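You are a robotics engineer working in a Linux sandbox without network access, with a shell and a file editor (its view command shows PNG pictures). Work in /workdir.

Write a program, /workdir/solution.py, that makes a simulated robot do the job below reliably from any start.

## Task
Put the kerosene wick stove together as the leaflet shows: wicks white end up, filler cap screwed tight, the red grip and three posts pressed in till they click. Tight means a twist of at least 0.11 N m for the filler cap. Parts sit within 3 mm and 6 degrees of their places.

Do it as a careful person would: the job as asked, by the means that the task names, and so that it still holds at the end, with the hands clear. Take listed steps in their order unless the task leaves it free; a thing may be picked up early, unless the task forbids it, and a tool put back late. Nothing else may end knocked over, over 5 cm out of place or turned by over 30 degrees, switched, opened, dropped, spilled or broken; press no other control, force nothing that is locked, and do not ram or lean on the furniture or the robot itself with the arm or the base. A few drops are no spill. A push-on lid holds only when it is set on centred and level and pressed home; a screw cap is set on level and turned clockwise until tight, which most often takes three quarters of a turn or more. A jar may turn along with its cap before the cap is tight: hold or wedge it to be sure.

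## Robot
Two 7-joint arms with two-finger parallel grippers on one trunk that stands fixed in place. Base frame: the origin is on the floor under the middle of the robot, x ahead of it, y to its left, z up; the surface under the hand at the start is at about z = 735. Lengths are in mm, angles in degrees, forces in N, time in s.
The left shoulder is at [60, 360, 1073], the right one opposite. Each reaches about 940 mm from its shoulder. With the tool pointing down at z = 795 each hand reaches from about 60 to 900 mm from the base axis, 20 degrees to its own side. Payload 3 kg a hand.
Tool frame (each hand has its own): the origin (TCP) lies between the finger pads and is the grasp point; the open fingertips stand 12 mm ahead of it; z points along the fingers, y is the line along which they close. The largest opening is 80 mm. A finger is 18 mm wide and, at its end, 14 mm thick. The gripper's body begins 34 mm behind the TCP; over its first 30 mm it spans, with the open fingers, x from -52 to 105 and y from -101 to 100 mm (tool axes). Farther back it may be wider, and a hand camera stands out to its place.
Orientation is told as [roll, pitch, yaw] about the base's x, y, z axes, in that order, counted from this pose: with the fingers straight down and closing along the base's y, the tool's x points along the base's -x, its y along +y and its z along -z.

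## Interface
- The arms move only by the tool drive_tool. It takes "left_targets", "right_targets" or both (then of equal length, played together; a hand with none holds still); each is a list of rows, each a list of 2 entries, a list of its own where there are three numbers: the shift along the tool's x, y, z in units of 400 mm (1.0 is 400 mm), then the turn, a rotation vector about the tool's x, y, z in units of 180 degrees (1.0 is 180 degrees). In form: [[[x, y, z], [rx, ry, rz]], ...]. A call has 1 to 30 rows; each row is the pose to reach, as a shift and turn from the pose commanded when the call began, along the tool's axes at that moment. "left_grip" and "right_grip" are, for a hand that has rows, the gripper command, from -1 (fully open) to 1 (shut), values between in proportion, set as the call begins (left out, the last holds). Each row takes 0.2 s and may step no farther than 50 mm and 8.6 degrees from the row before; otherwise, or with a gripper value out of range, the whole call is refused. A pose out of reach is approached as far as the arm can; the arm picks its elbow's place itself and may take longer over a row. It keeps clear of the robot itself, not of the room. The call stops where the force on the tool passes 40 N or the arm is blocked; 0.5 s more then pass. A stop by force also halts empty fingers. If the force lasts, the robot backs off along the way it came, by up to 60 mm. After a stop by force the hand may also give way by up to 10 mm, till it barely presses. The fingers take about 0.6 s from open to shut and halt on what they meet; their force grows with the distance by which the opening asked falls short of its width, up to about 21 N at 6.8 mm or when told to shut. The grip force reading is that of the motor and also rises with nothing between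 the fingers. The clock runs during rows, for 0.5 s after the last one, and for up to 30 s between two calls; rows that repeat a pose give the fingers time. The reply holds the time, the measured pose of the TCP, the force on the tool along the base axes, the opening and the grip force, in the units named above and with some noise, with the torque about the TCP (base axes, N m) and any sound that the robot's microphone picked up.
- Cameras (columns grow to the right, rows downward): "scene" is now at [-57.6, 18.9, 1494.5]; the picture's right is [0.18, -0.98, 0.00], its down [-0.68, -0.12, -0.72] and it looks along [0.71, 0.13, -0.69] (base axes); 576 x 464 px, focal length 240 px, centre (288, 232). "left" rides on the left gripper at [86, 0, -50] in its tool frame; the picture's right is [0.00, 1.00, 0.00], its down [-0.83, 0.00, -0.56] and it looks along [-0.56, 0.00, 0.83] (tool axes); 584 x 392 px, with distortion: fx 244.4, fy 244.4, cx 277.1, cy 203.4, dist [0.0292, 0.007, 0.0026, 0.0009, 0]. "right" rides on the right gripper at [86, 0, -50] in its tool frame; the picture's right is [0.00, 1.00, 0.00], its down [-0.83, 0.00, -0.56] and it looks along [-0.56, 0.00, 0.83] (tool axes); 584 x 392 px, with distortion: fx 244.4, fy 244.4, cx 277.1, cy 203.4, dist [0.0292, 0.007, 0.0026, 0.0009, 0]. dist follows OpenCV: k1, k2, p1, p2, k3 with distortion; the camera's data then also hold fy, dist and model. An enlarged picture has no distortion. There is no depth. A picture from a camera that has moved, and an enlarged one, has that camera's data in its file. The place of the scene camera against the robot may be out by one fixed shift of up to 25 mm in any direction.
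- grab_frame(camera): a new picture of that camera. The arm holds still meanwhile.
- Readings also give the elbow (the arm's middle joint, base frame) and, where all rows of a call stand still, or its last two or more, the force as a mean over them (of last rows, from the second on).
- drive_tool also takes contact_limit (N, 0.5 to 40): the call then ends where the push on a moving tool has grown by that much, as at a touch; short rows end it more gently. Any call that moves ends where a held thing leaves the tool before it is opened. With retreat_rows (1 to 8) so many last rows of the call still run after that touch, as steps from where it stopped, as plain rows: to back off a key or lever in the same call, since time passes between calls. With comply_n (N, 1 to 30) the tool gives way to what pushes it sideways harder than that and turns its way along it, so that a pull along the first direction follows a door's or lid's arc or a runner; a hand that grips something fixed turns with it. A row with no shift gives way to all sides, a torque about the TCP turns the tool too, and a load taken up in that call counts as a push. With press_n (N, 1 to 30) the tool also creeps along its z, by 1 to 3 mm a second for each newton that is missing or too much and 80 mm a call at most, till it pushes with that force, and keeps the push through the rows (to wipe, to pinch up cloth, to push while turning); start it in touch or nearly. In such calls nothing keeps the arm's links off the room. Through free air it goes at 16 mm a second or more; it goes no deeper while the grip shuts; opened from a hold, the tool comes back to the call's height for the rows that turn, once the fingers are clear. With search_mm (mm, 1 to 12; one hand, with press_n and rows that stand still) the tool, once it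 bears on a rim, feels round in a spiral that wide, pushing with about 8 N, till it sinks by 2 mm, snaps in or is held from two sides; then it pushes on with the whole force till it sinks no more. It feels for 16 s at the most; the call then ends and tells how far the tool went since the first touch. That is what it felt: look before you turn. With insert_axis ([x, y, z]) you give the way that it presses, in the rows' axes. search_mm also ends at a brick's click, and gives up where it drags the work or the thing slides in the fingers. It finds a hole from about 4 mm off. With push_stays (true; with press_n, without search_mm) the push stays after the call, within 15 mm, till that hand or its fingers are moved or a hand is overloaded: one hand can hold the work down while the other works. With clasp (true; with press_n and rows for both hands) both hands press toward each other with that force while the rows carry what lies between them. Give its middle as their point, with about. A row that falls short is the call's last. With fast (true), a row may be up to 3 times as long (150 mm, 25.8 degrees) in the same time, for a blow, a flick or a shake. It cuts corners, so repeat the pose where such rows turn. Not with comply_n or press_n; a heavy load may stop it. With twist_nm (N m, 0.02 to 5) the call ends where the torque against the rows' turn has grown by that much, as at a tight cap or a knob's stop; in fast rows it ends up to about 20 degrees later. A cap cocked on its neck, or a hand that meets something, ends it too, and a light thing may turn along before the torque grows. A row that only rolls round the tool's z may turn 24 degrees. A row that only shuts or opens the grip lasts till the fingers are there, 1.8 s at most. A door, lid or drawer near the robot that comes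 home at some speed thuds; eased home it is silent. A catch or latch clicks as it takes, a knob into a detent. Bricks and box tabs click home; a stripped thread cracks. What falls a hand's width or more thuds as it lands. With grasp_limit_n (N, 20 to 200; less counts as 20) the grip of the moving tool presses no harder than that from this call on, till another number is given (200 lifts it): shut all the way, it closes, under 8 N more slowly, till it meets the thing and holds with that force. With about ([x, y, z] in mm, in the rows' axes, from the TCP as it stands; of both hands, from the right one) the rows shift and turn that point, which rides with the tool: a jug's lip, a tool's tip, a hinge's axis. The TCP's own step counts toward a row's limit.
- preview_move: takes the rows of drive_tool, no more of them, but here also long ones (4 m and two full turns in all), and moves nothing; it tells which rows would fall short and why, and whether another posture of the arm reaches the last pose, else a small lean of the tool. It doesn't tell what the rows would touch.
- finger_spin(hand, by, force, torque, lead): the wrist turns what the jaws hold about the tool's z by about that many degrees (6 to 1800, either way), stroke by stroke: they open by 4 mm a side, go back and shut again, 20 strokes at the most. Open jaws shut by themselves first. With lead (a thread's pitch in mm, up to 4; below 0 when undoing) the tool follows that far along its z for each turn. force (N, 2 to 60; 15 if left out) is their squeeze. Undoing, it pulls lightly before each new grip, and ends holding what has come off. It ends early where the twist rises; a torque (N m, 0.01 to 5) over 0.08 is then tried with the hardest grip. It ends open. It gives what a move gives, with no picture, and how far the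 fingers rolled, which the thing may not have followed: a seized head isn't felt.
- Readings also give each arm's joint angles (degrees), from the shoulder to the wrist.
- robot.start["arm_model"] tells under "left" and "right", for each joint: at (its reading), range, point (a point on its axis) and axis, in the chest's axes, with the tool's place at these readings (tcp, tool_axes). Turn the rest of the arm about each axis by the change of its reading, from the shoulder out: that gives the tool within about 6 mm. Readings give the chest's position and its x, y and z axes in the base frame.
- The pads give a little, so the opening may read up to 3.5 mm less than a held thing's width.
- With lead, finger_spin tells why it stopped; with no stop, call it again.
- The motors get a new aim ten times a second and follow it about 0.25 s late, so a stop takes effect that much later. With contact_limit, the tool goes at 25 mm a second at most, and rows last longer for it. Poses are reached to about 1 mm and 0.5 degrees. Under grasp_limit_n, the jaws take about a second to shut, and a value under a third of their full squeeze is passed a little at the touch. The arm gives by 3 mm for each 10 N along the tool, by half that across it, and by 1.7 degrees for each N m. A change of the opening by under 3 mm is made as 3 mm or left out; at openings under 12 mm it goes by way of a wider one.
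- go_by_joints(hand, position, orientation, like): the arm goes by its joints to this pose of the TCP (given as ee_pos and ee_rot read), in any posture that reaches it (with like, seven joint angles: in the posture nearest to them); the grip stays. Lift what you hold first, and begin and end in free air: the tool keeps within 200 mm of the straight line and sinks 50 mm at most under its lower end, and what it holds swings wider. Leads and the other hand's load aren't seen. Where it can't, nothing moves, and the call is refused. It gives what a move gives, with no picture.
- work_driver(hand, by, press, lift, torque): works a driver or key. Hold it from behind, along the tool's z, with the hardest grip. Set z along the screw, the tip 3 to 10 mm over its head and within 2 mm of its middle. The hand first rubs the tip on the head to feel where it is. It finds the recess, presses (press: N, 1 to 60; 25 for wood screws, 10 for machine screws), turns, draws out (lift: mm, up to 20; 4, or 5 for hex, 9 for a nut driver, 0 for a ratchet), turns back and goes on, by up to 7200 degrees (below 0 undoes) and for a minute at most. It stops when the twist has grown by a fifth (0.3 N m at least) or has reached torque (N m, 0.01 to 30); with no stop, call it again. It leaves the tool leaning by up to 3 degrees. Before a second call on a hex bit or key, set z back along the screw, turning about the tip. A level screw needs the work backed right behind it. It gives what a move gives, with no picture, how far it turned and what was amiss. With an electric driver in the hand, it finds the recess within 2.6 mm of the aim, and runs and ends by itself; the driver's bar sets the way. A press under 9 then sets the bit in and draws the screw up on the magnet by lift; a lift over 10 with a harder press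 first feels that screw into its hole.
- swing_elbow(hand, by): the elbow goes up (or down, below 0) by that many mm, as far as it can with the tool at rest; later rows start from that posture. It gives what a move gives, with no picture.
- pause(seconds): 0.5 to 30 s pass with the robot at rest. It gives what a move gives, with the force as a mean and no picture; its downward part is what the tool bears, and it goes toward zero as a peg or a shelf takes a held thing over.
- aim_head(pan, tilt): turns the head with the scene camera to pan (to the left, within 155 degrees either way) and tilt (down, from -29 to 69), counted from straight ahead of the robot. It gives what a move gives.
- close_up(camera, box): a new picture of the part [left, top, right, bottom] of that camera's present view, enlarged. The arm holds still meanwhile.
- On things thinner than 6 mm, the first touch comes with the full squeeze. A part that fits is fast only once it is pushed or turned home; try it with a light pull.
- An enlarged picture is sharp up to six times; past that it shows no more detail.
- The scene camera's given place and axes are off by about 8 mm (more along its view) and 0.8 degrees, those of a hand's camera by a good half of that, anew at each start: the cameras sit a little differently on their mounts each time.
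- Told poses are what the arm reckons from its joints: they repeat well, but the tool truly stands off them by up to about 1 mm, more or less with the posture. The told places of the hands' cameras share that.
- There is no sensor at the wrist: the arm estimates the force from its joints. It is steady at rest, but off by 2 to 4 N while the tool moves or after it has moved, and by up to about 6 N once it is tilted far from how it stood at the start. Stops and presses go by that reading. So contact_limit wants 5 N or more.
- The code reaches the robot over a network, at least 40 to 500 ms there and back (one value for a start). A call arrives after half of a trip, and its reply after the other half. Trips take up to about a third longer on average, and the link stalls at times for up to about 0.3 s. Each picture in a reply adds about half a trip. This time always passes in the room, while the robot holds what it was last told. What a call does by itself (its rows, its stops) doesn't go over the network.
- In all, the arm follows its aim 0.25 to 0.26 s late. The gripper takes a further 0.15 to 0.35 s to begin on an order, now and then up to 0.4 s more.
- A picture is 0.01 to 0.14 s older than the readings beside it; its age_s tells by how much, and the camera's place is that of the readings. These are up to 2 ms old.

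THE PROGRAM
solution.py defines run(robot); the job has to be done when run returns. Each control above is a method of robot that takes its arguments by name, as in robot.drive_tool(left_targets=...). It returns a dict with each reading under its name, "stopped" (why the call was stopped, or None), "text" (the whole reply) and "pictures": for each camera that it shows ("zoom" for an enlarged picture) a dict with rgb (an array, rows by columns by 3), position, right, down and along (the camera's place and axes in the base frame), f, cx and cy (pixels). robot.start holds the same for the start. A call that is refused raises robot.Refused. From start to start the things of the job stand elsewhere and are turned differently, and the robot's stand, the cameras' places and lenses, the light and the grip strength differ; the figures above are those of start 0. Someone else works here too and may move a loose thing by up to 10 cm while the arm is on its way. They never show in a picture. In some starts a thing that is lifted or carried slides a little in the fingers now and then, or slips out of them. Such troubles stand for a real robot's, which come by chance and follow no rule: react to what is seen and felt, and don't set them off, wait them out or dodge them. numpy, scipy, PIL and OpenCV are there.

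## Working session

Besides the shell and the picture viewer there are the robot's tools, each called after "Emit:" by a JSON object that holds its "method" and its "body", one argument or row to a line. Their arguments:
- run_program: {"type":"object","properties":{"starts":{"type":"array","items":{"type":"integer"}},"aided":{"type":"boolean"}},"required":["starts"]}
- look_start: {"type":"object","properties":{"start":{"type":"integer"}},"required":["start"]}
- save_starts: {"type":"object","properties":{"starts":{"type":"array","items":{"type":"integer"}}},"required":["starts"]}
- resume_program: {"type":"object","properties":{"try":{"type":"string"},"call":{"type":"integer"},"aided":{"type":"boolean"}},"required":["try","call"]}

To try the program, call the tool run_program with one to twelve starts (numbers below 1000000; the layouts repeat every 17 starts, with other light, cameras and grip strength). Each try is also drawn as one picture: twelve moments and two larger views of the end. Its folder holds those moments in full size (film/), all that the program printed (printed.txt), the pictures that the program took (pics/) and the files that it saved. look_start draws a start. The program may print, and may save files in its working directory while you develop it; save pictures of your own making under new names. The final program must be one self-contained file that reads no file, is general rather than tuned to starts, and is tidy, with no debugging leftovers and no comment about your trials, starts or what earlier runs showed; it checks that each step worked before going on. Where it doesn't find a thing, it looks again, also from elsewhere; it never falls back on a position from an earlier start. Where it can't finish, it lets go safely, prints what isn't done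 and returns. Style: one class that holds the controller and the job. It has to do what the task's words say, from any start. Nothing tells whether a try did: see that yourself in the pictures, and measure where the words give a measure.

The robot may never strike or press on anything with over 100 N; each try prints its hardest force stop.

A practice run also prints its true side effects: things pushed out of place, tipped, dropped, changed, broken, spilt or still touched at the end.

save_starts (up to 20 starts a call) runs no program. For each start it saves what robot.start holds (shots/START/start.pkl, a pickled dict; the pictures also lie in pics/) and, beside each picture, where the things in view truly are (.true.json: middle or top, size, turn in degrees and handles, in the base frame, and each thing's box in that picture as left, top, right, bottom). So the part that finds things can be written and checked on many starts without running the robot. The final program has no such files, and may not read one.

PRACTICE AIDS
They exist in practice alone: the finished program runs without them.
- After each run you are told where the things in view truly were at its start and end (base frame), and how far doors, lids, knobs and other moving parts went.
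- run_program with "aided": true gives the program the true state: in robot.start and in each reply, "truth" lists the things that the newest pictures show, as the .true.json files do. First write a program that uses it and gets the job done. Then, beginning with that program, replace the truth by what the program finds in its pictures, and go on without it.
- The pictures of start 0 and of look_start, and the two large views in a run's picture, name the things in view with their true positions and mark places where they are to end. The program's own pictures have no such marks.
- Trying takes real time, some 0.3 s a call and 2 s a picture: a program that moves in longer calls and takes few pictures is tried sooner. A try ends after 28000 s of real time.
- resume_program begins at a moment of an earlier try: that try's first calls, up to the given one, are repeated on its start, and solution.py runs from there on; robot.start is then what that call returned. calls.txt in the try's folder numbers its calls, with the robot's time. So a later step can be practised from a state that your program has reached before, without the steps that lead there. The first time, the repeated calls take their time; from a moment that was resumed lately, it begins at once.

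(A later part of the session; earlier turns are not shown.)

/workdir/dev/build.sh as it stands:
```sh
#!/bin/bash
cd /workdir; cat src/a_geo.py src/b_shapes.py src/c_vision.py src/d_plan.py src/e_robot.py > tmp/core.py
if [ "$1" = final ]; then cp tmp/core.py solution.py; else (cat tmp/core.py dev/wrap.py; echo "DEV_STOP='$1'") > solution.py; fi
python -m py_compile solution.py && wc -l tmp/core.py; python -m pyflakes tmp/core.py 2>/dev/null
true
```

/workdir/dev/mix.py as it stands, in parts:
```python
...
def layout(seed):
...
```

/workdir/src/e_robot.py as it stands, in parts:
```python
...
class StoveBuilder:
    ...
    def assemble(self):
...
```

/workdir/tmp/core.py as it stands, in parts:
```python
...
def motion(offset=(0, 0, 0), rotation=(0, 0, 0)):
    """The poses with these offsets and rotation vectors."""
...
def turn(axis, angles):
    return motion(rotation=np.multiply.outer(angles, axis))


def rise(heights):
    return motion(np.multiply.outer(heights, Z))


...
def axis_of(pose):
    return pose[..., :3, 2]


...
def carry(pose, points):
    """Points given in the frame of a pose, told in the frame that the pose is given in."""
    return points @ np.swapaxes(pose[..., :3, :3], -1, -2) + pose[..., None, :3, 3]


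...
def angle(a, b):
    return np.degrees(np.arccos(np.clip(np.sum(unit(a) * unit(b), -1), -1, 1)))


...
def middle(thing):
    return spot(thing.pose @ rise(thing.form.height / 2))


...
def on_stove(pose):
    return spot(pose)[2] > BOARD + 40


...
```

```bash
cd /workdir && cat src/c_vision.py
```

```text
# --------------------------------------------------------------------------------- vision

def outline(edges, eyes):
    """For each eye (in the thing's frame): edge points, their tangents, and which face the eye."""
    centres, radii, faces = edges[:, :3], edges[:, 3], edges[:, 6]
    x, y, z = np.moveaxis(eyes[:, None, :].astype(np.float32) - centres, -1, 0)
    away = np.hypot(x, y) + 1e-6
    cos = np.minimum(np.abs(radii) / away, 1)
    sin = np.sqrt(1 - cos * cos) * np.sign(radii)
    side = faces % 3 == 0
    wx = np.where(side, (cos * x - sin * y) / away, edges[:, 4])
    wy = np.where(side, (cos * y + sin * x) / away, edges[:, 5])
    points = centres + np.stack([wx, wy, 0 * wx], -1) * np.abs(radii)[:, None]
    tangents = np.stack([-wy * ~side, wx * ~side, side + 0 * wx], -1)
    flank = (wx * x + wy * y > radii) & (faces != 2)
    abreast = (cos < 0.5) & ((faces == 0) | (np.abs(z) < 0.7 * away))
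    return points, tangents, np.where(side, abreast, flank | (z * faces > 0))


def blocked(tubes, points, eye):
    """Which points the tubes hide from the eye; all in the same frame."""
    start, ray = points - tubes[:, None, :3], eye - points + 1e-6
    height, radius, bore = tubes.T[3:, :, None]
    ends = np.clip([(z - start[..., 2]) / ray[:, 2] for z in (0.2, height - 0.2)], 0, 1)
    first, last, start, ray = ends.min(0), ends.max(0), start[..., :2], ray[:, :2]
    nearest = np.clip(-np.sum(start * ray, -1) / np.sum(ray * ray, -1), first, last)
    radii = length(start + np.stack([nearest, first, last])[..., None] * ray)
    return ((last > first) & (radii[0] < radius - 0.2) & (radii.max(0) > bore + 0.2)).any(0)


def pixels(view, points):
    """Where points, given in the camera's frame, show in its picture."""
    return points[..., :2] / np.maximum(points[..., 2:], 1) * view.focal + view.centre


def sample(image, places):
    """Values of an image at places (any shape x 2); zero outside of it."""
    flat = places.reshape(-1, 2).astype(np.float32)
    rows = np.pad(flat, ((0, -len(flat) % 1024 or 1024), (0, 0))).reshape(-1, 1024, 2)
    values = cv2.remap(image, rows, None, cv2.INTER_LINEAR).reshape(-1, *image.shape[2:])
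    return values[:len(flat)].reshape(places.shape[:-1] + image.shape[2:])


def in_sight(view, points, others=()):
    """Where points of the room show in a view, and which of them nothing hides."""
    local = carry(inverse(view.camera), points)
    places = pixels(view, local)
    shown = sample(view.range, places) > np.abs(local[..., 2])
    for other in others:
        frame = inverse(other.pose)
        local, eye = carry(frame, points[shown]), spot(frame @ view.camera)
        bounds = np.array([[0, 0, -1, other.form.height + 2, other.form.radius + 1, -1]])
        hidden = blocked(bounds, local, eye)
        if hidden.any():
            hidden[hidden] = blocked(other.form.tubes, local[hidden], eye)
            shown[shown] = ~hidden
    return places, shown


def hide(view, things):
    """The same view, with its range of sight ending just before the things."""
    local = carry(inverse(view.camera), skin_of(things))
    places = np.round(pixels(view, local)).astype(int)
    inside = np.all((places >= 0) & (places < view.range.shape[::-1]), 1) & (local[:, 2] > 0)
    depth = np.full_like(view.range, np.inf)
    np.minimum.at(depth, tuple(places[inside].T[::-1]), local[inside, 2].astype(np.float32) - 1)
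    depth = np.minimum(view.range, cv2.erode(depth, np.ones((3, 3))))
    return SimpleNamespace(**{**vars(view), "range": depth})


def masked(view, points):
    """The same view, with its range of sight ending before the hull round some points."""
    local, depth = carry(inverse(view.camera), points), view.range.copy()
    local = local[local[:, 2] > 15]
    corners = cv2.convexHull(np.round(pixels(view, local)).astype(np.int32))
    cv2.fillConvexPoly(depth, corners, float(local[:, 2].min()))
    cv2.polylines(depth, [corners], True, float(local[:, 2].min()), 7)
    return SimpleNamespace(**{**vars(view), "range": np.minimum(view.range, depth)})


def visible_edges(thing, view, others):
    """The thing's edge points in sight, where they show, and their directions in the picture."""
    eye = spot(inverse(thing.pose) @ view.camera)
    points, tangents, facing = (a[0] for a in outline(thing.form.edges, eye[None]))
    points, tangents = points[facing], tangents[facing]
    places, shown = in_sight(view, carry(thing.pose, points), others)
    points, places = points[shown], places[shown]
    ahead = pixels(view, carry(inverse(view.camera) @ thing.pose, points + 0.1 * tangents[shown]))
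    return points, places, unit(ahead - places)


def edge_field(image):
    """Per pixel, the doubled direction of the edge there; its length goes from 0 to 1."""
    gx, gy = (cv2.Sobel(image, -1, *d) / 8 for d in ((1, 0), (0, 1)))
    xx, yy, xy = ((a * b).mean(2) for a, b in ((gx, gx), (gy, gy), (gx, gy)))
    strongest = cv2.dilate(xx + yy, np.ones((5, 5)))
    return np.dstack([yy - xx, -2 * xy]) / (strongest + 2.5 ** 2)[..., None]


def agreement(values, x, y):
    """How well values of the edge field agree with edges in the directions x, y."""
    return (values[..., 0] * (x * x - y * y) + values[..., 1] * 2 * x * y) / (x * x + y * y + 1e-9)


def edge_share(form, poses, views, blur, most=None):
    """For each pose, the share of the form's edges that the views show within blur (mm)."""
    edges = form.edges[::len(form.edges) // most + 1] if most else form.edges
    sums, counts = np.zeros((2, len(poses)))
    for view in views:
        frame = inverse(view.camera).astype(np.float32)
        middles = carry(frame, spot(poses) + axis_of(poses) * form.height / 2)
        inside = np.flatnonzero(sample(view.range, pixels(view, middles)))
        if not len(inside):
            continue
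        sigma = np.clip(blur * view.focal / np.median(middles[inside, 2]), 0.3, 8)
        field = np.dstack([cv2.GaussianBlur(view.field, (0, 0), sigma), view.range])
        for some in np.array_split(inside, len(inside) * len(edges) // 50000 + 1):
            local = frame @ poses[some].astype(np.float32)
            eyes = -np.einsum("nij,ni->nj", local[:, :3, :3], spot(local))
            points, tangents, facing = outline(edges, eyes)
            points, tangents = carry(local, points), tangents @ local[:, :3, :3].swapaxes(1, 2)
            ways = tangents[..., :2] * points[..., 2:] - points[..., :2] * tangents[..., 2:]
            values = sample(field, pixels(view, points))
            weights = facing & (values[..., 2] > np.abs(points[..., 2]))
            sums[some] += np.sum(agreement(values, ways[..., 0], ways[..., 1]) * weights, 1)
            counts[some] += np.sum(weights, 1)
    return sums / (counts + 0.5 * len(edges))


def white_of(lens, opening):
    """The colour cast of a hand camera, from how it shows the light grey roots of the fingers."""
    across = opening / 2 + np.arange(9, 16, 2)
    points = grid([11], np.r_[across, -across], (-16, -20, -24))
    colours = sample(lens.image, pixels(lens, carry(inverse(lens.place), points))) + 4
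    return np.clip(np.median(colours / colours[:, 1:2], 0), 0.8, 1.25)


def colour_share(colour, points, views, unseen=0.0):
    """For each group of points (groups x points x 3), the share that the views show in a colour."""
    sums, counts = np.zeros((2,) + points.shape[:2])
    for view in views:
        places, shown = in_sight(view, points)
        red, green, blue = (sample(view.image, places[shown]) + 4).T
        warm, yellow = np.log(red / green), np.log(green / blue)
        grey = ramp(np.abs(warm) + np.abs(yellow), 0.34, 0.22)
        sums[shown] += {"red": ramp(warm, 0.4, 0.6), "grey": grey,
                        "brass": ramp(yellow, 0.42, 0.58) * ramp(warm, 0.68, 0.53),
                        "white": grey * ramp(green / view.brightness, 0.8, 1.1)}[colour]
        counts += shown
    return (sums.sum(1) + unseen / 2) / (counts.sum(1) + 1 / 2)


def paint_share(form, poses, views):
    """For each pose, how far the views show the form's colours where they belong (0 to 1)."""
    shares = np.ones(len(poses))
    for colour, points in form.paint.items():
        share = colour_share(colour, carry(poses, points), views, 0.5)
        shares *= ramp(share, 0.3, 0.95) if colour == "red" else ramp(share, 0.1, 0.45)
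    return shares


def evidence(thing, views, others=(), slack=0.7):
    """How well the views show a thing within slack (mm) of its pose, from 0 to 1, and how many
    whole outlines of it they should show."""
    values = [np.zeros(0)]
    for view in views:
        _, places, along = visible_edges(thing, view, [*others, thing])
        reach = slack * view.focal / length(middle(thing) - spot(view.camera))
        across = np.multiply.outer(spread(-reach, reach, 0.6), along[:, ::-1] * (1, -1))
        values.append(agreement(sample(view.field, places + across), *along.T).max(0))
    values = np.concatenate(values)
    return values.sum() / max(len(values), 1), len(values) / len(thing.form.edges)


def belief(thing, views, slack=0.8):
    share, seen = evidence(thing, views, (), slack)
    return share * seen / (seen + 0.4) * paint_share(thing.form, thing.pose[None], views)[0]


def turned_over(thing):
    return make(thing.kind, thing.pose @ rise(thing.form.height) @ turn(X, 180), thing.form)


def marks_share(thing, views):
    return evidence(make(thing.kind, thing.pose, thing.form.marks), views, [thing])[0]


def match(thing, view, others, reach):
    """Finds the picture's edges within reach (mm) of the thing's own.

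    Gives the edge points in the thing's frame, their normals in the picture, where the edges lie
    along those, and how strong they are.
    """
    points, places, along = visible_edges(thing, view, [*others, thing])
    normals = along[:, ::-1] * (1, -1)
    depths = carry(inverse(view.camera) @ thing.pose, points)[:, 2]
    span = np.maximum(reach * view.focal / depths, 1.5)
    widest = int(span.max(initial=0) + 2)
    steps = spread(-widest, widest, 0.5)
    lines = places[:, None] + steps[:, None] * normals[:, None]
    profile = sum(sample(view.image, lines + k * along[:, None]) for k in (-1.5, 0, 1.5)) / 3
    slope = length(profile[:, 2:] - profile[:, :-2]) / 3 ** 0.5
    left, peak, right, steps = slope[:, :-2], slope[:, 1:-1], slope[:, 2:], steps[2:-2]
    strength = peak ** 2 / (peak ** 2 + 5.0 ** 2) * ((peak >= left) & (peak > right))
    strength *= np.abs(steps) <= span[:, None]
    best = np.argmax(strength * np.sqrt(peak) * np.exp(-(steps / span[:, None]) ** 2), 1)
    left, peak, right, strength = (a[np.arange(len(best)), best]
                                   for a in (left, peak, right, strength))
    rest = np.clip(0.25 * (right - left) / (2 * peak - left - right + 1e-6), -0.25, 0.25)
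    return SimpleNamespace(points=points, normals=normals, strength=strength,
                           edges=np.sum(places * normals, 1) + steps[best] + rest)


def misfit(found, thing, view):
    """How far (mm) the matched edges lie off, and how that changes with a small motion of the
    thing and of the camera, each in its own frame."""
    local = inverse(view.camera) @ thing.pose
    points = carry(local, found.points)
    errors = np.sum(pixels(view, points) * found.normals, 1) - found.edges
    pull = np.c_[found.normals, -np.sum(found.normals * points[:, :2], 1) / points[:, 2]]
    own = pull @ local[:3, :3]
    return (errors * points[:, 2] / view.focal,
            np.c_[own, np.radians(np.cross(found.points, own))],
            -np.c_[pull, np.radians(np.cross(points, pull))])


def doubt(thing, shifts, turns, axes=None):
    """The weight of what is known of a pose, given how far it may shift along and turn about the
    axes of another pose, or else about its middle along the room's axes."""
    to_axes = inverse(motion(middle(thing)) if axes is None else axes) @ thing.pose
    rotation = to_axes[:3, :3]
    lever = np.radians(np.cross(spot(to_axes), rotation.T).T)
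    rows = np.block([[rotation, lever], [np.zeros((3, 3)), rotation]])
    rows /= np.r_[shifts, turns][:, None]
    return rows.T @ rows + np.diag([0, 0, 0, 0, 0, 0 if thing.form.period else 1e4])


def standing(thing, shift, turning=10):
    return doubt(thing, (shift, shift, 0.01), (0.01, 0.01, turning))


def adjust(things, doubts, views, others, reaches, mounts=None, first=None):
    """Moves the things, and the cameras on their mounts if given, till the edges agree.

    Each round matches edges within one of the reaches; first may give the matches to begin with.
    """
    hands, count = sorted({view.hand for view in views}) if mounts else [], len(things)
    known = block_diag(*doubts, *[np.diag(np.repeat([5.0, 0.5], 3) ** -2)] * len(hands))
    total = np.concatenate([np.zeros(6 * count)]
                           + [np.r_[spot(mounts[h]), rotation_of(mounts[h])] for h in hands])
    for reach in reaches:
        matches = first or [(i, view, match(thing, view, others, reach))
                            for i, thing in enumerate(things) for view in views]
        for scale in (50, 5, 1, 0.4) if first else (0.4 * reach,) * 3:
            matrix, vector = known.copy(), known @ total
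            for i, view, found in (m for m in matches if len(m[2].points)):
                errors, by_thing, by_camera = misfit(found, things[i], view)
                blocks = [i] + [count + k for k, hand in enumerate(hands) if hand == view.hand]
                columns = np.add.outer(6 * np.array(blocks), np.arange(6)).ravel()
                slopes = np.c_[by_thing, by_camera][:, :len(columns)]
                weighted = slopes.T * found.strength / (1 + (errors / scale) ** 2) / 0.7 ** 2
                matrix[np.ix_(columns, columns)] += weighted @ slopes
                vector[columns] += weighted @ errors
            steps = -np.linalg.solve(matrix, vector).reshape(-1, 6)
            total += steps.ravel()
            for thing, step in zip(things, steps):
                thing.pose = thing.pose @ motion(step[:3], step[3:])
            for hand, step in zip(hands, steps[count:]):
                mounts[hand] = mounts[hand] @ motion(step[:3], step[3:])
            for view in views if mounts else ():
                view.camera = view.told @ mounts[view.hand]
        first = None


def jolted(thing, view, others, pivot):
    """The pose that a view shows, if the thing may have slid a little and turned about a pivot.

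    It keeps its pose unless another one fits clearly better.
    """
    points, _, along = visible_edges(thing, view, others)
    x, y, yaw = grid(spread(-9, 9, 1.5), spread(-9, 9, 1.5), spread(-16, 16, 1.3)).T
    poses = motion(pivot + np.c_[x, y, 0 * x]) @ turn(Z, yaw) @ motion(-pivot) @ thing.pose
    blur = 0.7 * view.focal / length(pivot - spot(view.camera))
    places = pixels(view, carry(np.float32(inverse(view.camera) @ poses), points))
    scores = agreement(sample(cv2.GaussianBlur(view.field, (0, 0), blur), places), *along.T).sum(1)
    found = make(thing.kind, poses[np.argmax(scores - np.abs(yaw) / 10)], thing.form)
    rest = [other for other in others if other is not thing]
    adjust([found], [standing(found, 3, 0.6)], [view], rest, (1.5, 0.8))
    gain = evidence(found, [view], rest)[0] - evidence(thing, [view], rest)[0]
    return found.pose if (gain - 0.05) * len(points) > 6 else thing.pose


def locate(kind, pose, view, stages):
    """Finds an upright thing near a pose in the view of a camera that isn't calibrated yet.

    Each stage searches a span with a step, at some turns.
    """
    thing = make(kind, pose)
    for span, step, yaws in [*stages, (2, 0.7, range(-2, 3))]:
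        x, y, yaw = grid(spread(-span, span, step), spread(-span, span, step), yaws).T
        poses = motion(np.c_[x, y, 0 * x]) @ thing.pose @ turn(Z, yaw)
        scores = edge_share(thing.form, poses, [view], step / 2.5) * (1 - np.hypot(x, y) / 1000)
        thing.pose = poses[np.argmax(scores)]
    adjust([thing], [doubt(thing, (5, 5, 5), (1, 1, 2))], [view], [], (2, 1.2, 0.8))
    share, seen = evidence(thing, [view])
    return thing if share > 0.4 and seen > 0.3 else None


def guesses(form, ground, tilt, views, count):
    """The likeliest poses of a thing that has this tilt and rests on the ground."""
    leaning = turn(Y, tilt) @ rise(-form.height / 2)
    middles = ground.points - carry(leaning, form.hull)[:, 2].min() * Z
    if form.paint:
        colour, points = list(form.paint.items())[0 if tilt else -1]
        centred = tilt and not form.period or colour == "red"
        probes = middles[:, None] + (0 if centred else carry(leaning, points))
        shares = colour_share(colour, probes, views)
        likeliest = np.argsort(-shares)[:600 if tilt and colour != "grey" else 4000]
        middles = middles[likeliest[shares[likeliest] > 0.15]]
    step = 600 / max(form.height * np.sin(np.radians(tilt)), 40)
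    yaws = np.arange(0, 360 if tilt % 180 else (form.period or 0) % 360 or 1, step)
    poses = (motion(middles)[:, None] @ turn(Z, yaws) @ leaning).reshape(-1, 4, 4)
    for most, keep in ((14, 30000), (24 + int(form.radius), 3000)):
        if len(poses) > keep or keep == 3000:
            scores = edge_share(form, poses, views, 1.2 + form.radius / 40, most)
            best = np.argsort(-scores)[:keep]
            poses, scores = poses[best], scores[best]
    points = carry(poses, form.hull[::len(form.hull) // 60])
    buried = np.mean(points[..., 2] < ground.tops[cells(points)] - 28, 1) > 0.08 + 3 / form.radius
    poses = poses[np.argsort(-scores * paint_share(form, poses, views) * ~buried)]
    features = np.c_[spot(poses @ rise(form.height / 2)), 15 * axis_of(poses)]
    return poses[apart(features, 8 + form.radius / 5, count)]


def rested(form, poses, ground):
    """The poses lifted out of the bench, or let down onto what is under them."""
    sunk = -headroom(ground.bench, poses, form.hull)
    afloat = headroom(ground.tops, poses, form.hull)
    return rise(np.maximum(sunk, 0) - np.maximum(afloat, 0)) @ poses


def polish(form, poses, leaning, ground, views, random):
    """Improves each pose by trying smaller and smaller changes, and tells how good it then is.

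    Only the leaning ones may change their tilt.
    """
    def best(trials, blur, most=None):
        flat = rested(form, trials.reshape(-1, 4, 4), ground)
        scores = edge_share(form, flat, views, blur, most) * paint_share(form, flat, views)
        chosen = scores.reshape(len(trials), -1).argmax(1) + np.arange(0, len(flat), len(trials[0]))
        return flat[chosen], scores[chosen]

    size = (len(poses), 40)
    for scale in (2.5, 2.0, 1.6, 1.2, 0.9, 0.6):
        if form.period and scale >= 2:
            poses, _ = best(poses[:, None] @ turn(Z, np.arange(0, form.period, 2)), 0.6 * scale)
        steps = random.normal(0, scale, size + (6,)) * (random.random(size + (6,)) < 0.6)
        steps[:, 0] = steps[~leaning, :, 2:5] = 0
        pivots = motion(spot(poses[:, None] @ rise(form.height * random.integers(0, 2, size))))
        turns = np.degrees(steps[..., 3:] * 2 / np.hypot(form.height, 2 * form.radius))
        changes = pivots @ motion(steps[..., :3], turns) @ inverse(pivots)
        poses, scores = best(changes @ poses[:, None], 0.6 * scale, 100)
    return poses, scores


def candidates(model, ground, tilts, views, count, random):
    """Well matched copies of a thing of which there are so many, the most believable first.

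    At a tilt that is no multiple of 90 degrees the thing leans on something, at any angle.
    """
    form, found = model.form, []
    starts = [(pose, leans) for tilt in tilts
              for pose in guesses(form, ground, tilt, views, count + (6 if tilt else 20))
              for leans in ([False, True] if tilt == 0 else [tilt % 90 != 0])]
    if not starts or not views:
        return []
    poses, leaning = (np.array(column) for column in zip(*starts))
    poses, scores = polish(form, poses, leaning, ground, views, random)
    for k in np.argsort(-scores)[:4 * count + 6]:
        first, give = make(model.kind, poses[k], form), 8 if leaning[k] else 0.1
        ends = [first, turned_over(first)] if abs(poses[k, 2, 2]) < 0.9 else [first]
        if form.marks:
            ends = [max(ends, key=partial(marks_share, views=views))]
        for thing in ends:
            if scores[k] > 0.6 * scores.max() and belief(thing, views, 1.5) > 0.25:
                known = doubt(thing, (3, 3, give / 10), (give, give, 8))
                adjust([thing], [known], views, [], (1.5, 1))
                unlikely = 0.04 * leaning[k] + 0.1 * (axis_of(thing.pose)[2] < -0.9)
                thing.belief = belief(thing, views) - unlikely
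                found.append(thing)
    return sorted(found, key=lambda thing: -thing.belief)
```

```bash
cd /workdir/dev && cat > inv.py <<'EOF'
from mix import *
kind=sys.argv[1]
for seed in range(int(sys.argv[2]),int(sys.argv[3])):
    b=layout(seed); t0=time.time(); p=[q for q in b.loose if q.kind==kind][0]
    g=carry(p.pose,p.form.hull)[:,2].min(); p.pose=motion([*middle(p)[:2],g])@rise(p.form.height)@turn(X,180)
    b.carry_out0=b.carry_out; seen=[]
    def c(m,b=b):
        if m.part is p: seen.append('%s t%.0f c%.0f tilt%.0f/%.0f'%(m.hand[0],angle(axis_of(m.target),Z),m.cost,angle(axis_of(m.pick),-Z),angle(axis_of(m.put),-Z)))
        b.carry_out0(m)
        if m.part is p and on_stove(m.target): raise KeyboardInterrupt
        if len(seen)>5: raise LookupError('loop')
    b.carry_out=c; at=middle(p).round()
    try: b.assemble()
    except KeyboardInterrupt: r='ok'
    except Exception as e: r=repr(e)
    print(kind,seed,at,r,seen,'%.0fs'%(time.time()-t0),flush=True)
EOF
(OMP_NUM_THREADS=1 timeout 560 python inv.py "red grip" 207 212 > ../tmp/i1.txt 2>&1 &  OMP_NUM_THREADS=1 timeout 560 python inv.py "filler cap" 207 212 > ../tmp/i2.txt 2>&1; wait; cat ../tmp/i1.txt ../tmp/i2.txt); grep -n -i -A12 "TRUTH red grip.*tilt 1[78]" ../runs/027_start10/log.txt | cut -c1-200 | head -40
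```

```text
red grip 207 [645.  42. 756.] LookupError('NO WAY red grip') [] 251s
red grip 208 [687.   6. 756.] LookupError('NO WAY red grip') [] 265s
filler cap 207 [596. 121. 755.] LookupError('NO WAY filler cap') [] 206s
filler cap 208 [698.  61. 755.] RuntimeError(RuntimeError('no move')) [] 40s
filler cap 209 [623. 227. 755.] LookupError('NO WAY filler cap') [] 210s
64:  275   88   TRUTH red grip [606.0, 127.0, 745.0] tilt 180 believed [606.3 127.1 744.4] t0 
65-  275   88   checked #145 left red grip cost3.8 grasp[ 0.   0.  17.6] t20 pick[606 127 753|t20@2 r73 s472] put[779 1 819|t20@-28 r43 s657] 
66-  283   89     refit #147 red grip [607.4 127.0 735.1|t0@-168] d[ 1.1 -0.1  0.1] a0.1 ev0.69/0.78
67-  286   89     lower gap -0.9 err[-0.1  0.9] F[0.1 2.2 3.1]
68-  293   89    refit_held #152 red grip d[-0.2 -0.  -0.2] a0.1 rot[ 0. -0. -0.] ev0.67/0.42 op23.5
69-  293   89    refit #152 tank [739.3 77.8 747.0|t0@55] d[-0.1 -0.2 -0. ] a0.0 ev0.66/0.42
70-  296   89     call #153 drive_tool  [779.5   0.9 829.6] F[1.8 0.6 2.1] op23.5 stopped in row 6 (left hand): touch
71-  297   89     call #154 drive_tool  [779.6   0.9 829.6] F[ 2.2 -0.9  2.5] op23.5 stopped in row 3 (left hand): touch
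72-  297   89    lower gap 13.6 err[0.5 0.2] F[ 2.2 -0.9  2.5]
73-  314   89    call #155 drive_tool {'press_n': 8, 'search_mm': 4} [780.9   2.3 828.8] F[-2.8  0.5 10.7] op23.5 the left tool went since the first touch: [1.8, 1.3, -0.9]
74-  314   89    !! put RuntimeError("the red grip doesn't go down")
75-  314   94   checked #156 left red grip cost5.8 grasp[-0.2  0.  16.5] t20 pick- put[650 185 763|t20@-70 r-14 s506] ASIDE
76-  326   94    refit_held #161 red grip d[-0.5  0.1 -0.6] a0.1 rot[ 0.  -0.1 -0. ] ev0.75/0.40 op23.5
```

```bash
cd /workdir && pkill -f inv.py; pkill -f mix; dev/build.sh final && awk 'length>100' solution.py; grep -n -i -E "open\(|pickle|print\(|truth|debug|trial|start [0-9]|runs/" solution.py; python - <<'EOF'
import ast,re
src=open('/workdir/solution.py').read(); t=ast.parse(src)
names=[n.name for n in ast.walk(t) if isinstance(n,ast.FunctionDef)]+[x.id for n in t.body if isinstance(n,ast.Assign) for y in n.targets for x in ast.walk(y) if isinstance(x,ast.Name)]
print('unused:',[n for n in names if len(re.findall(r'\b%s\b'%n,src))<2])
EOF
sed -n '/def plan_aside/,/def checked/p;/def screw/,/def fasten/p;/def let_go/,$p' solution.py; cp solution.py tmp/final_v1.py; md5sum solution.py
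```

```text
1710 tmp/core.py
626:    def best(trials, blur, most=None):
627:        flat = rested(form, trials.reshape(-1, 4, 4), ground)
629:        chosen = scores.reshape(len(trials), -1).argmax(1) + np.arange(0, len(flat), len(trials[0]))
1702:            print("The stove is put together.")
1705:            print(f"Stopped: {trouble}. Not fitted: {', '.join(missing)}.")
unused: ['__init__']
    def plan_aside(self, parts, stove, ghosts=(), without=(), budget=60.0, lying=False, spare=True):
        """The best move to a free spot from which the part can get to its seat later on.

        A part that is to lie may go on by way of another spot. With spare, any free spot may do.
        """
        part, room = parts[0], self.room(without, [*ghosts, *self.jams])
        seats, grasps = self.seat_poses(part.kind, stove), grasps_for(part.kind)
        stands, targets, extra = standing_poses(room, part), [], []
        for pose in lying_poses(room, part) if lying else stands:
            further = stands[length(spot(stands) - spot(pose)) > 100] if lying else []
            goals = np.concatenate([seats, *(spun(part.form, stand) for stand in further)])
            poses = spun(part.form, pose)
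            onward = cheapest(room, SHOULDERS, grasps, poses, goals, [], budget=28)
            if onward or spare or self.held:
                targets += [*poses]
                extra += [onward.cost if onward else 30] * len(poses)
        if not targets:
            return None
        grasps = crosswise_grasps(part.kind) if lying else grasps
        extra = extra + np.linspace(0, 1, len(extra))
        return self.plan(self.room(without), parts, grasps, np.array(targets), extra, budget)

    def plan_move(self, parts, without=()):
        """The best move that takes one of the parts to a seat, at once or by way of a free spot."""
        kind = parts[0].kind
        move = self.plan(self.room(without), parts, grasps_for(kind),
                         self.seat_poses(kind, self.stove.pose))
        if move and move.cost < 11 and not self.jams:
            return move
        budget = move.cost - 8 if move and not self.held else 60
        return self.plan_aside(parts, self.stove.pose, (), without, budget, spare=False) or move

    def plan_lay(self, parts, without=(), spare=False):
        """The best move that lays a fallen part down where it is easier to take."""
        parts = [part for part in parts if self.held or not is_upright(part)]
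        return parts and self.plan_aside(parts, self.stove.pose, (), without, 60, True, spare)

    def plan_clearing(self, planner, parts):
        """Plans to set aside a thing that is in the way of the move that a planner would make."""
        others = [part for part in self.loose if not among(part, parts) and not self.held]
        others.sort(key=lambda other: min(gap_between(other, t) for t in [self.stove, *parts]))
        groups = [[other] for other in others[:4]]
        groups += [others[:count] for count in (2, 3, 5, len(others)) if len(others) > 1]
        for group in groups:
            if wish := planner(parts, group):
                ends, opening = np.array([wish.pick, wish.put]), wish.grasp.opening
                hand = carry(ends, np.vstack([fingers(opening), BODY])).reshape(-1, 3)
                blocking = [other for other in group if np.isinf(
                    tool_costs(room_of([other]), wish.hand, ends, opening)).any()]
                for other in blocking or group[:1]:
                    low = hand[hand[:, 2] < BOARD + other.form.height + 30]
                    ghost = make("hand", np.eye(4), piece([], low))
                    if move := self.plan_aside([other], self.stove.pose, [ghost]):
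                        return move
        return None

    def plan_next(self, kind):
        """Plans the next move of a part of this kind, or of a thing that is in its way."""
        parts = [self.held] if self.held else [part for part in self.loose if part.kind == kind]
        fallen = [part for part in parts if not is_upright(part)]
        move = (fallen and self.plan_move(fallen) or self.plan_move(parts)
                or self.plan_clearing(self.plan_move, parts)
                or self.plan_lay(parts) or self.plan_clearing(self.plan_lay, parts)
                or self.plan_lay(parts, spare=True))
        if not move:
            self.shunned = []
            if not self.held:
                self.lose(parts[0])
            raise RuntimeError(f"there is no way to get the {kind} to its place")
        return move

    def checked(self, planner):
    def screw(self, cap, pose):
        """Turns the cap till it is tight. The fingertips stay clear above the burner's rim."""
        for _ in range(12):
            self.call("finger_spin", hand=self.hand, by=180, force=20, torque=CAP_TORQUE,
                      lead=CAP_PITCH)
            cap.screwed += self.reply["fingers rolled"]
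            if self.reply["stopped"]:
                cap.fast = "rose to the torque" in self.reply["stopped"] and cap.screwed >= 270
                return
            self.drive(motion([spot(pose) - CAP_PITCH * Z - spot(self.tool())]) @ self.tool())

    def fasten(self, part, seat):
    def let_go(self):
        """Sets down whatever is still in the hand, and takes both hands away."""
        self.lost = []
        if self.held:
            with suppress(Exception):
                self.put(self.checked(lambda: self.plan_aside([self.held], self.stove.pose)))
        if self.held:
            with suppress(Exception):
                room, opening = self.room(), self.held.grasp.opening
                inward = max(self.board_middle()[0] - 140 - spot(self.tool())[0], 0)
                self.glide(room, self.above(room, motion(inward * X) @ self.tool(), opening))
                self.lower(rise(TABLE - spot(self.tool())[2]) @ self.tool())
                self.leave(opening)
        for hand in sorted(SHOULDERS, key=lambda other: other != self.hand):
            self.hand = hand
            with suppress(Exception):
                self.park()

    def run(self):
        try:
            self.assemble()
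            print("The stove is put together.")
        except Exception as trouble:
            missing = [f"{len(seats)} x {kind}" for kind, seats in self.seats.items() if seats]
            print(f"Stopped: {trouble}. Not fitted: {', '.join(missing)}.")
        self.let_go()


def run(robot):
    StoveBuilder(robot).run()
5228a4a94d59356bd75a97fff68077d2  solution.py
```

```bash
cd /workdir && cat > solution.py <<'EOF'
import numpy as np
def run(robot):
    def yaw():
        r2=robot.grab_frame(camera="left"); T2=r2.get('truth',[]); T2=T2.get('things',[]) if isinstance(T2,dict) else T2
        return [(x['name'][:4],x['yaw'],{k:v for k,v in x.items() if k not in('name','centre','tilt','size','yaw','box','foot_top_z')}) for x in T2 if 'cap' in x['name'] or 'grip' in x['name']]
    robot.drive_tool(left_targets=[[[0,0,-2/400],[0,0,0]]])
    for k in range(4):
        r=robot.finger_spin(hand='left',by=180,force=20,torque=0.18,lead=1.5)
        print(r['stopped'],r['fingers rolled'],r['left_ee_pos'],yaw())
        if r['stopped']: break
    r=robot.pause(seconds=1); print('open',r['left_wrist_torque'],r['left_ee_rot'])
    r=robot.drive_tool(left_targets=[[[0,0,0],[0,0,0]]]*8,left_grip=1); print('shut',r['left_wrist_torque'],r['left_opening'])
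    for step in [1]*10+[-2]*10:
        robot.drive_tool(left_targets=[[[0,0,0],[0,0,step/180]]]*3); r=robot.pause(seconds=0.5)
        print(step,r['left_ee_rot'][2],r['left_wrist_torque'][2],[y[1] for y in yaw()])
EOF
```

```text
(no output)
```

Emit:
{"method": "resume_program", "body": {
  "try": "029_start7",
  "call": 139,
  "aided": true
}}

```text
start 7: the program ran to its end; ended at 411 s after 67 calls; force stops 0; side effects: ws filler is still touched; picture: runs/035_start7/film.png
truly, at the start (base frame, mm): wick tube middle [599.0, 27.0, 741.0], turned -95.0 degrees; wick tube middle [739.0, -33.0, 770.0], turned 98.0 degrees; wick tube middle [744.0, 0.0, 770.0], turned -116.0 degrees; wick tube middle [599.0, -89.0, 741.0], turned 91.0 degrees; wick tube middle [712.0, -198.0, 770.0], turned 81.0 degrees; wick tube middle [618.0, -213.0, 758.0], turned -58.0 degrees; narrow pierced sleeve middle [807.0, 380.0, 789.0], turned -90.0 degrees; wide pierced sleeve middle [839.0, -219.0, 792.0], turned 117.0 degrees; burner drum middle [842.0, -25.0, 801.0], turned -90.0 degrees; flame spreader middle [701.0, 396.0, 760.0], turned 67.0 degrees; pan support middle [784.0, 556.0, 757.0], turned -99.0 degrees; filler cap middle [664.0, 218.0, 756.0], turned -134.0 degrees; wick raiser grip middle [657.0, 272.0, 757.0], turned -99.0 degrees; stove post middle [727.0, -75.0, 814.0], turned -90.0 degrees; stove post middle [727.0, -120.0, 814.0], turned -90.0 degrees; stove post middle [727.0, -165.0, 814.0], turned -90.0 degrees
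truly, at the end (base frame, mm): wick tube middle [599.0, 27.0, 741.0], turned -95.0 degrees; wick tube middle [739.0, -33.0, 770.0], turned 98.0 degrees; wick tube middle [744.0, 0.0, 770.0], turned -116.0 degrees; wick tube middle [599.0, -89.0, 741.0], turned 91.0 degrees; wick tube middle [712.0, -198.0, 770.0], turned 81.0 degrees; wick tube middle [618.0, -213.0, 758.0], turned -58.0 degrees; narrow pierced sleeve middle [807.0, 380.0, 789.0], turned -90.0 degrees; wide pierced sleeve middle [839.0, -219.0, 792.0], turned 117.0 degrees; burner drum middle [842.0, -25.0, 801.0], turned -90.0 degrees; flame spreader middle [701.0, 396.0, 760.0], turned 67.0 degrees; pan support middle [784.0, 556.0, 757.0], turned -99.0 degrees; filler cap middle [652.0, 152.0, 807.0], turned -114.0 degrees; wick raiser grip middle [778.0, 69.0, 811.0], turned -97.0 degrees; stove post middle [727.0, -75.0, 814.0], turned -90.0 degrees; stove post middle [727.0, -120.0, 814.0], turned -90.0 degrees; stove post middle [727.0, -165.0, 814.0], turned -90.0 degrees
None 180.0 [652.6, 151.5, 822.7] [('fill', 55.0, {}), ('wick', -93.0, {})]
the twist at the wrist rose to the torque asked for 138.0 [651.7, 150.7, 822.5] [('fill', -125.0, {}), ('wick', -93.0, {})]
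open [-0.04, 0.19, 0.06] [-0.7, 0.5, -110.1]
shut [-0.01, 0.17, 0.05] 26.8
1 -110.6 0.42 [-125.0, -93.0]
1 -111.4 0.5 [-126.0, -93.0]
1 -112.2 0.47 [-126.0, -93.0]
1 -113.4 0.45 [-126.0, -94.0]
1 -114.4 0.59 [-126.0, -94.0]
1 -115.2 0.42 [-127.0, -94.0]
1 -116.1 0.56 [-127.0, -95.0]
1 -117.4 0.45 [-128.0, -95.0]
1 -118.5 0.3 [-129.0, -96.0]
1 -119.4 0.29 [-129.0, -97.0]
-2 -118.3 -0.03 [-129.0, -97.0]
-2 -116.4 -0.15 [-129.0, -97.0]
-2 -114.7 -0.1 [-128.0, -97.0]
-2 -112.5 -0.12 [-126.0, -97.0]
-2 -110.7 -0.19 [-124.0, -97.0]
-2 -108.5 -0.1 [-123.0, -97.0]
-2 -106.6 -0.16 [-121.0, -97.0]
-2 -104.3 -0.08 [-118.0, -97.0]
-2 -102.5 -0.09 [-117.0, -97.0]
-2 -100.2 -0.09 [-114.0, -97.0]
```

```bash
cd /workdir && cp tmp/final_v1.py solution.py && md5sum solution.py
```

```text
5228a4a94d59356bd75a97fff68077d2  solution.py
```

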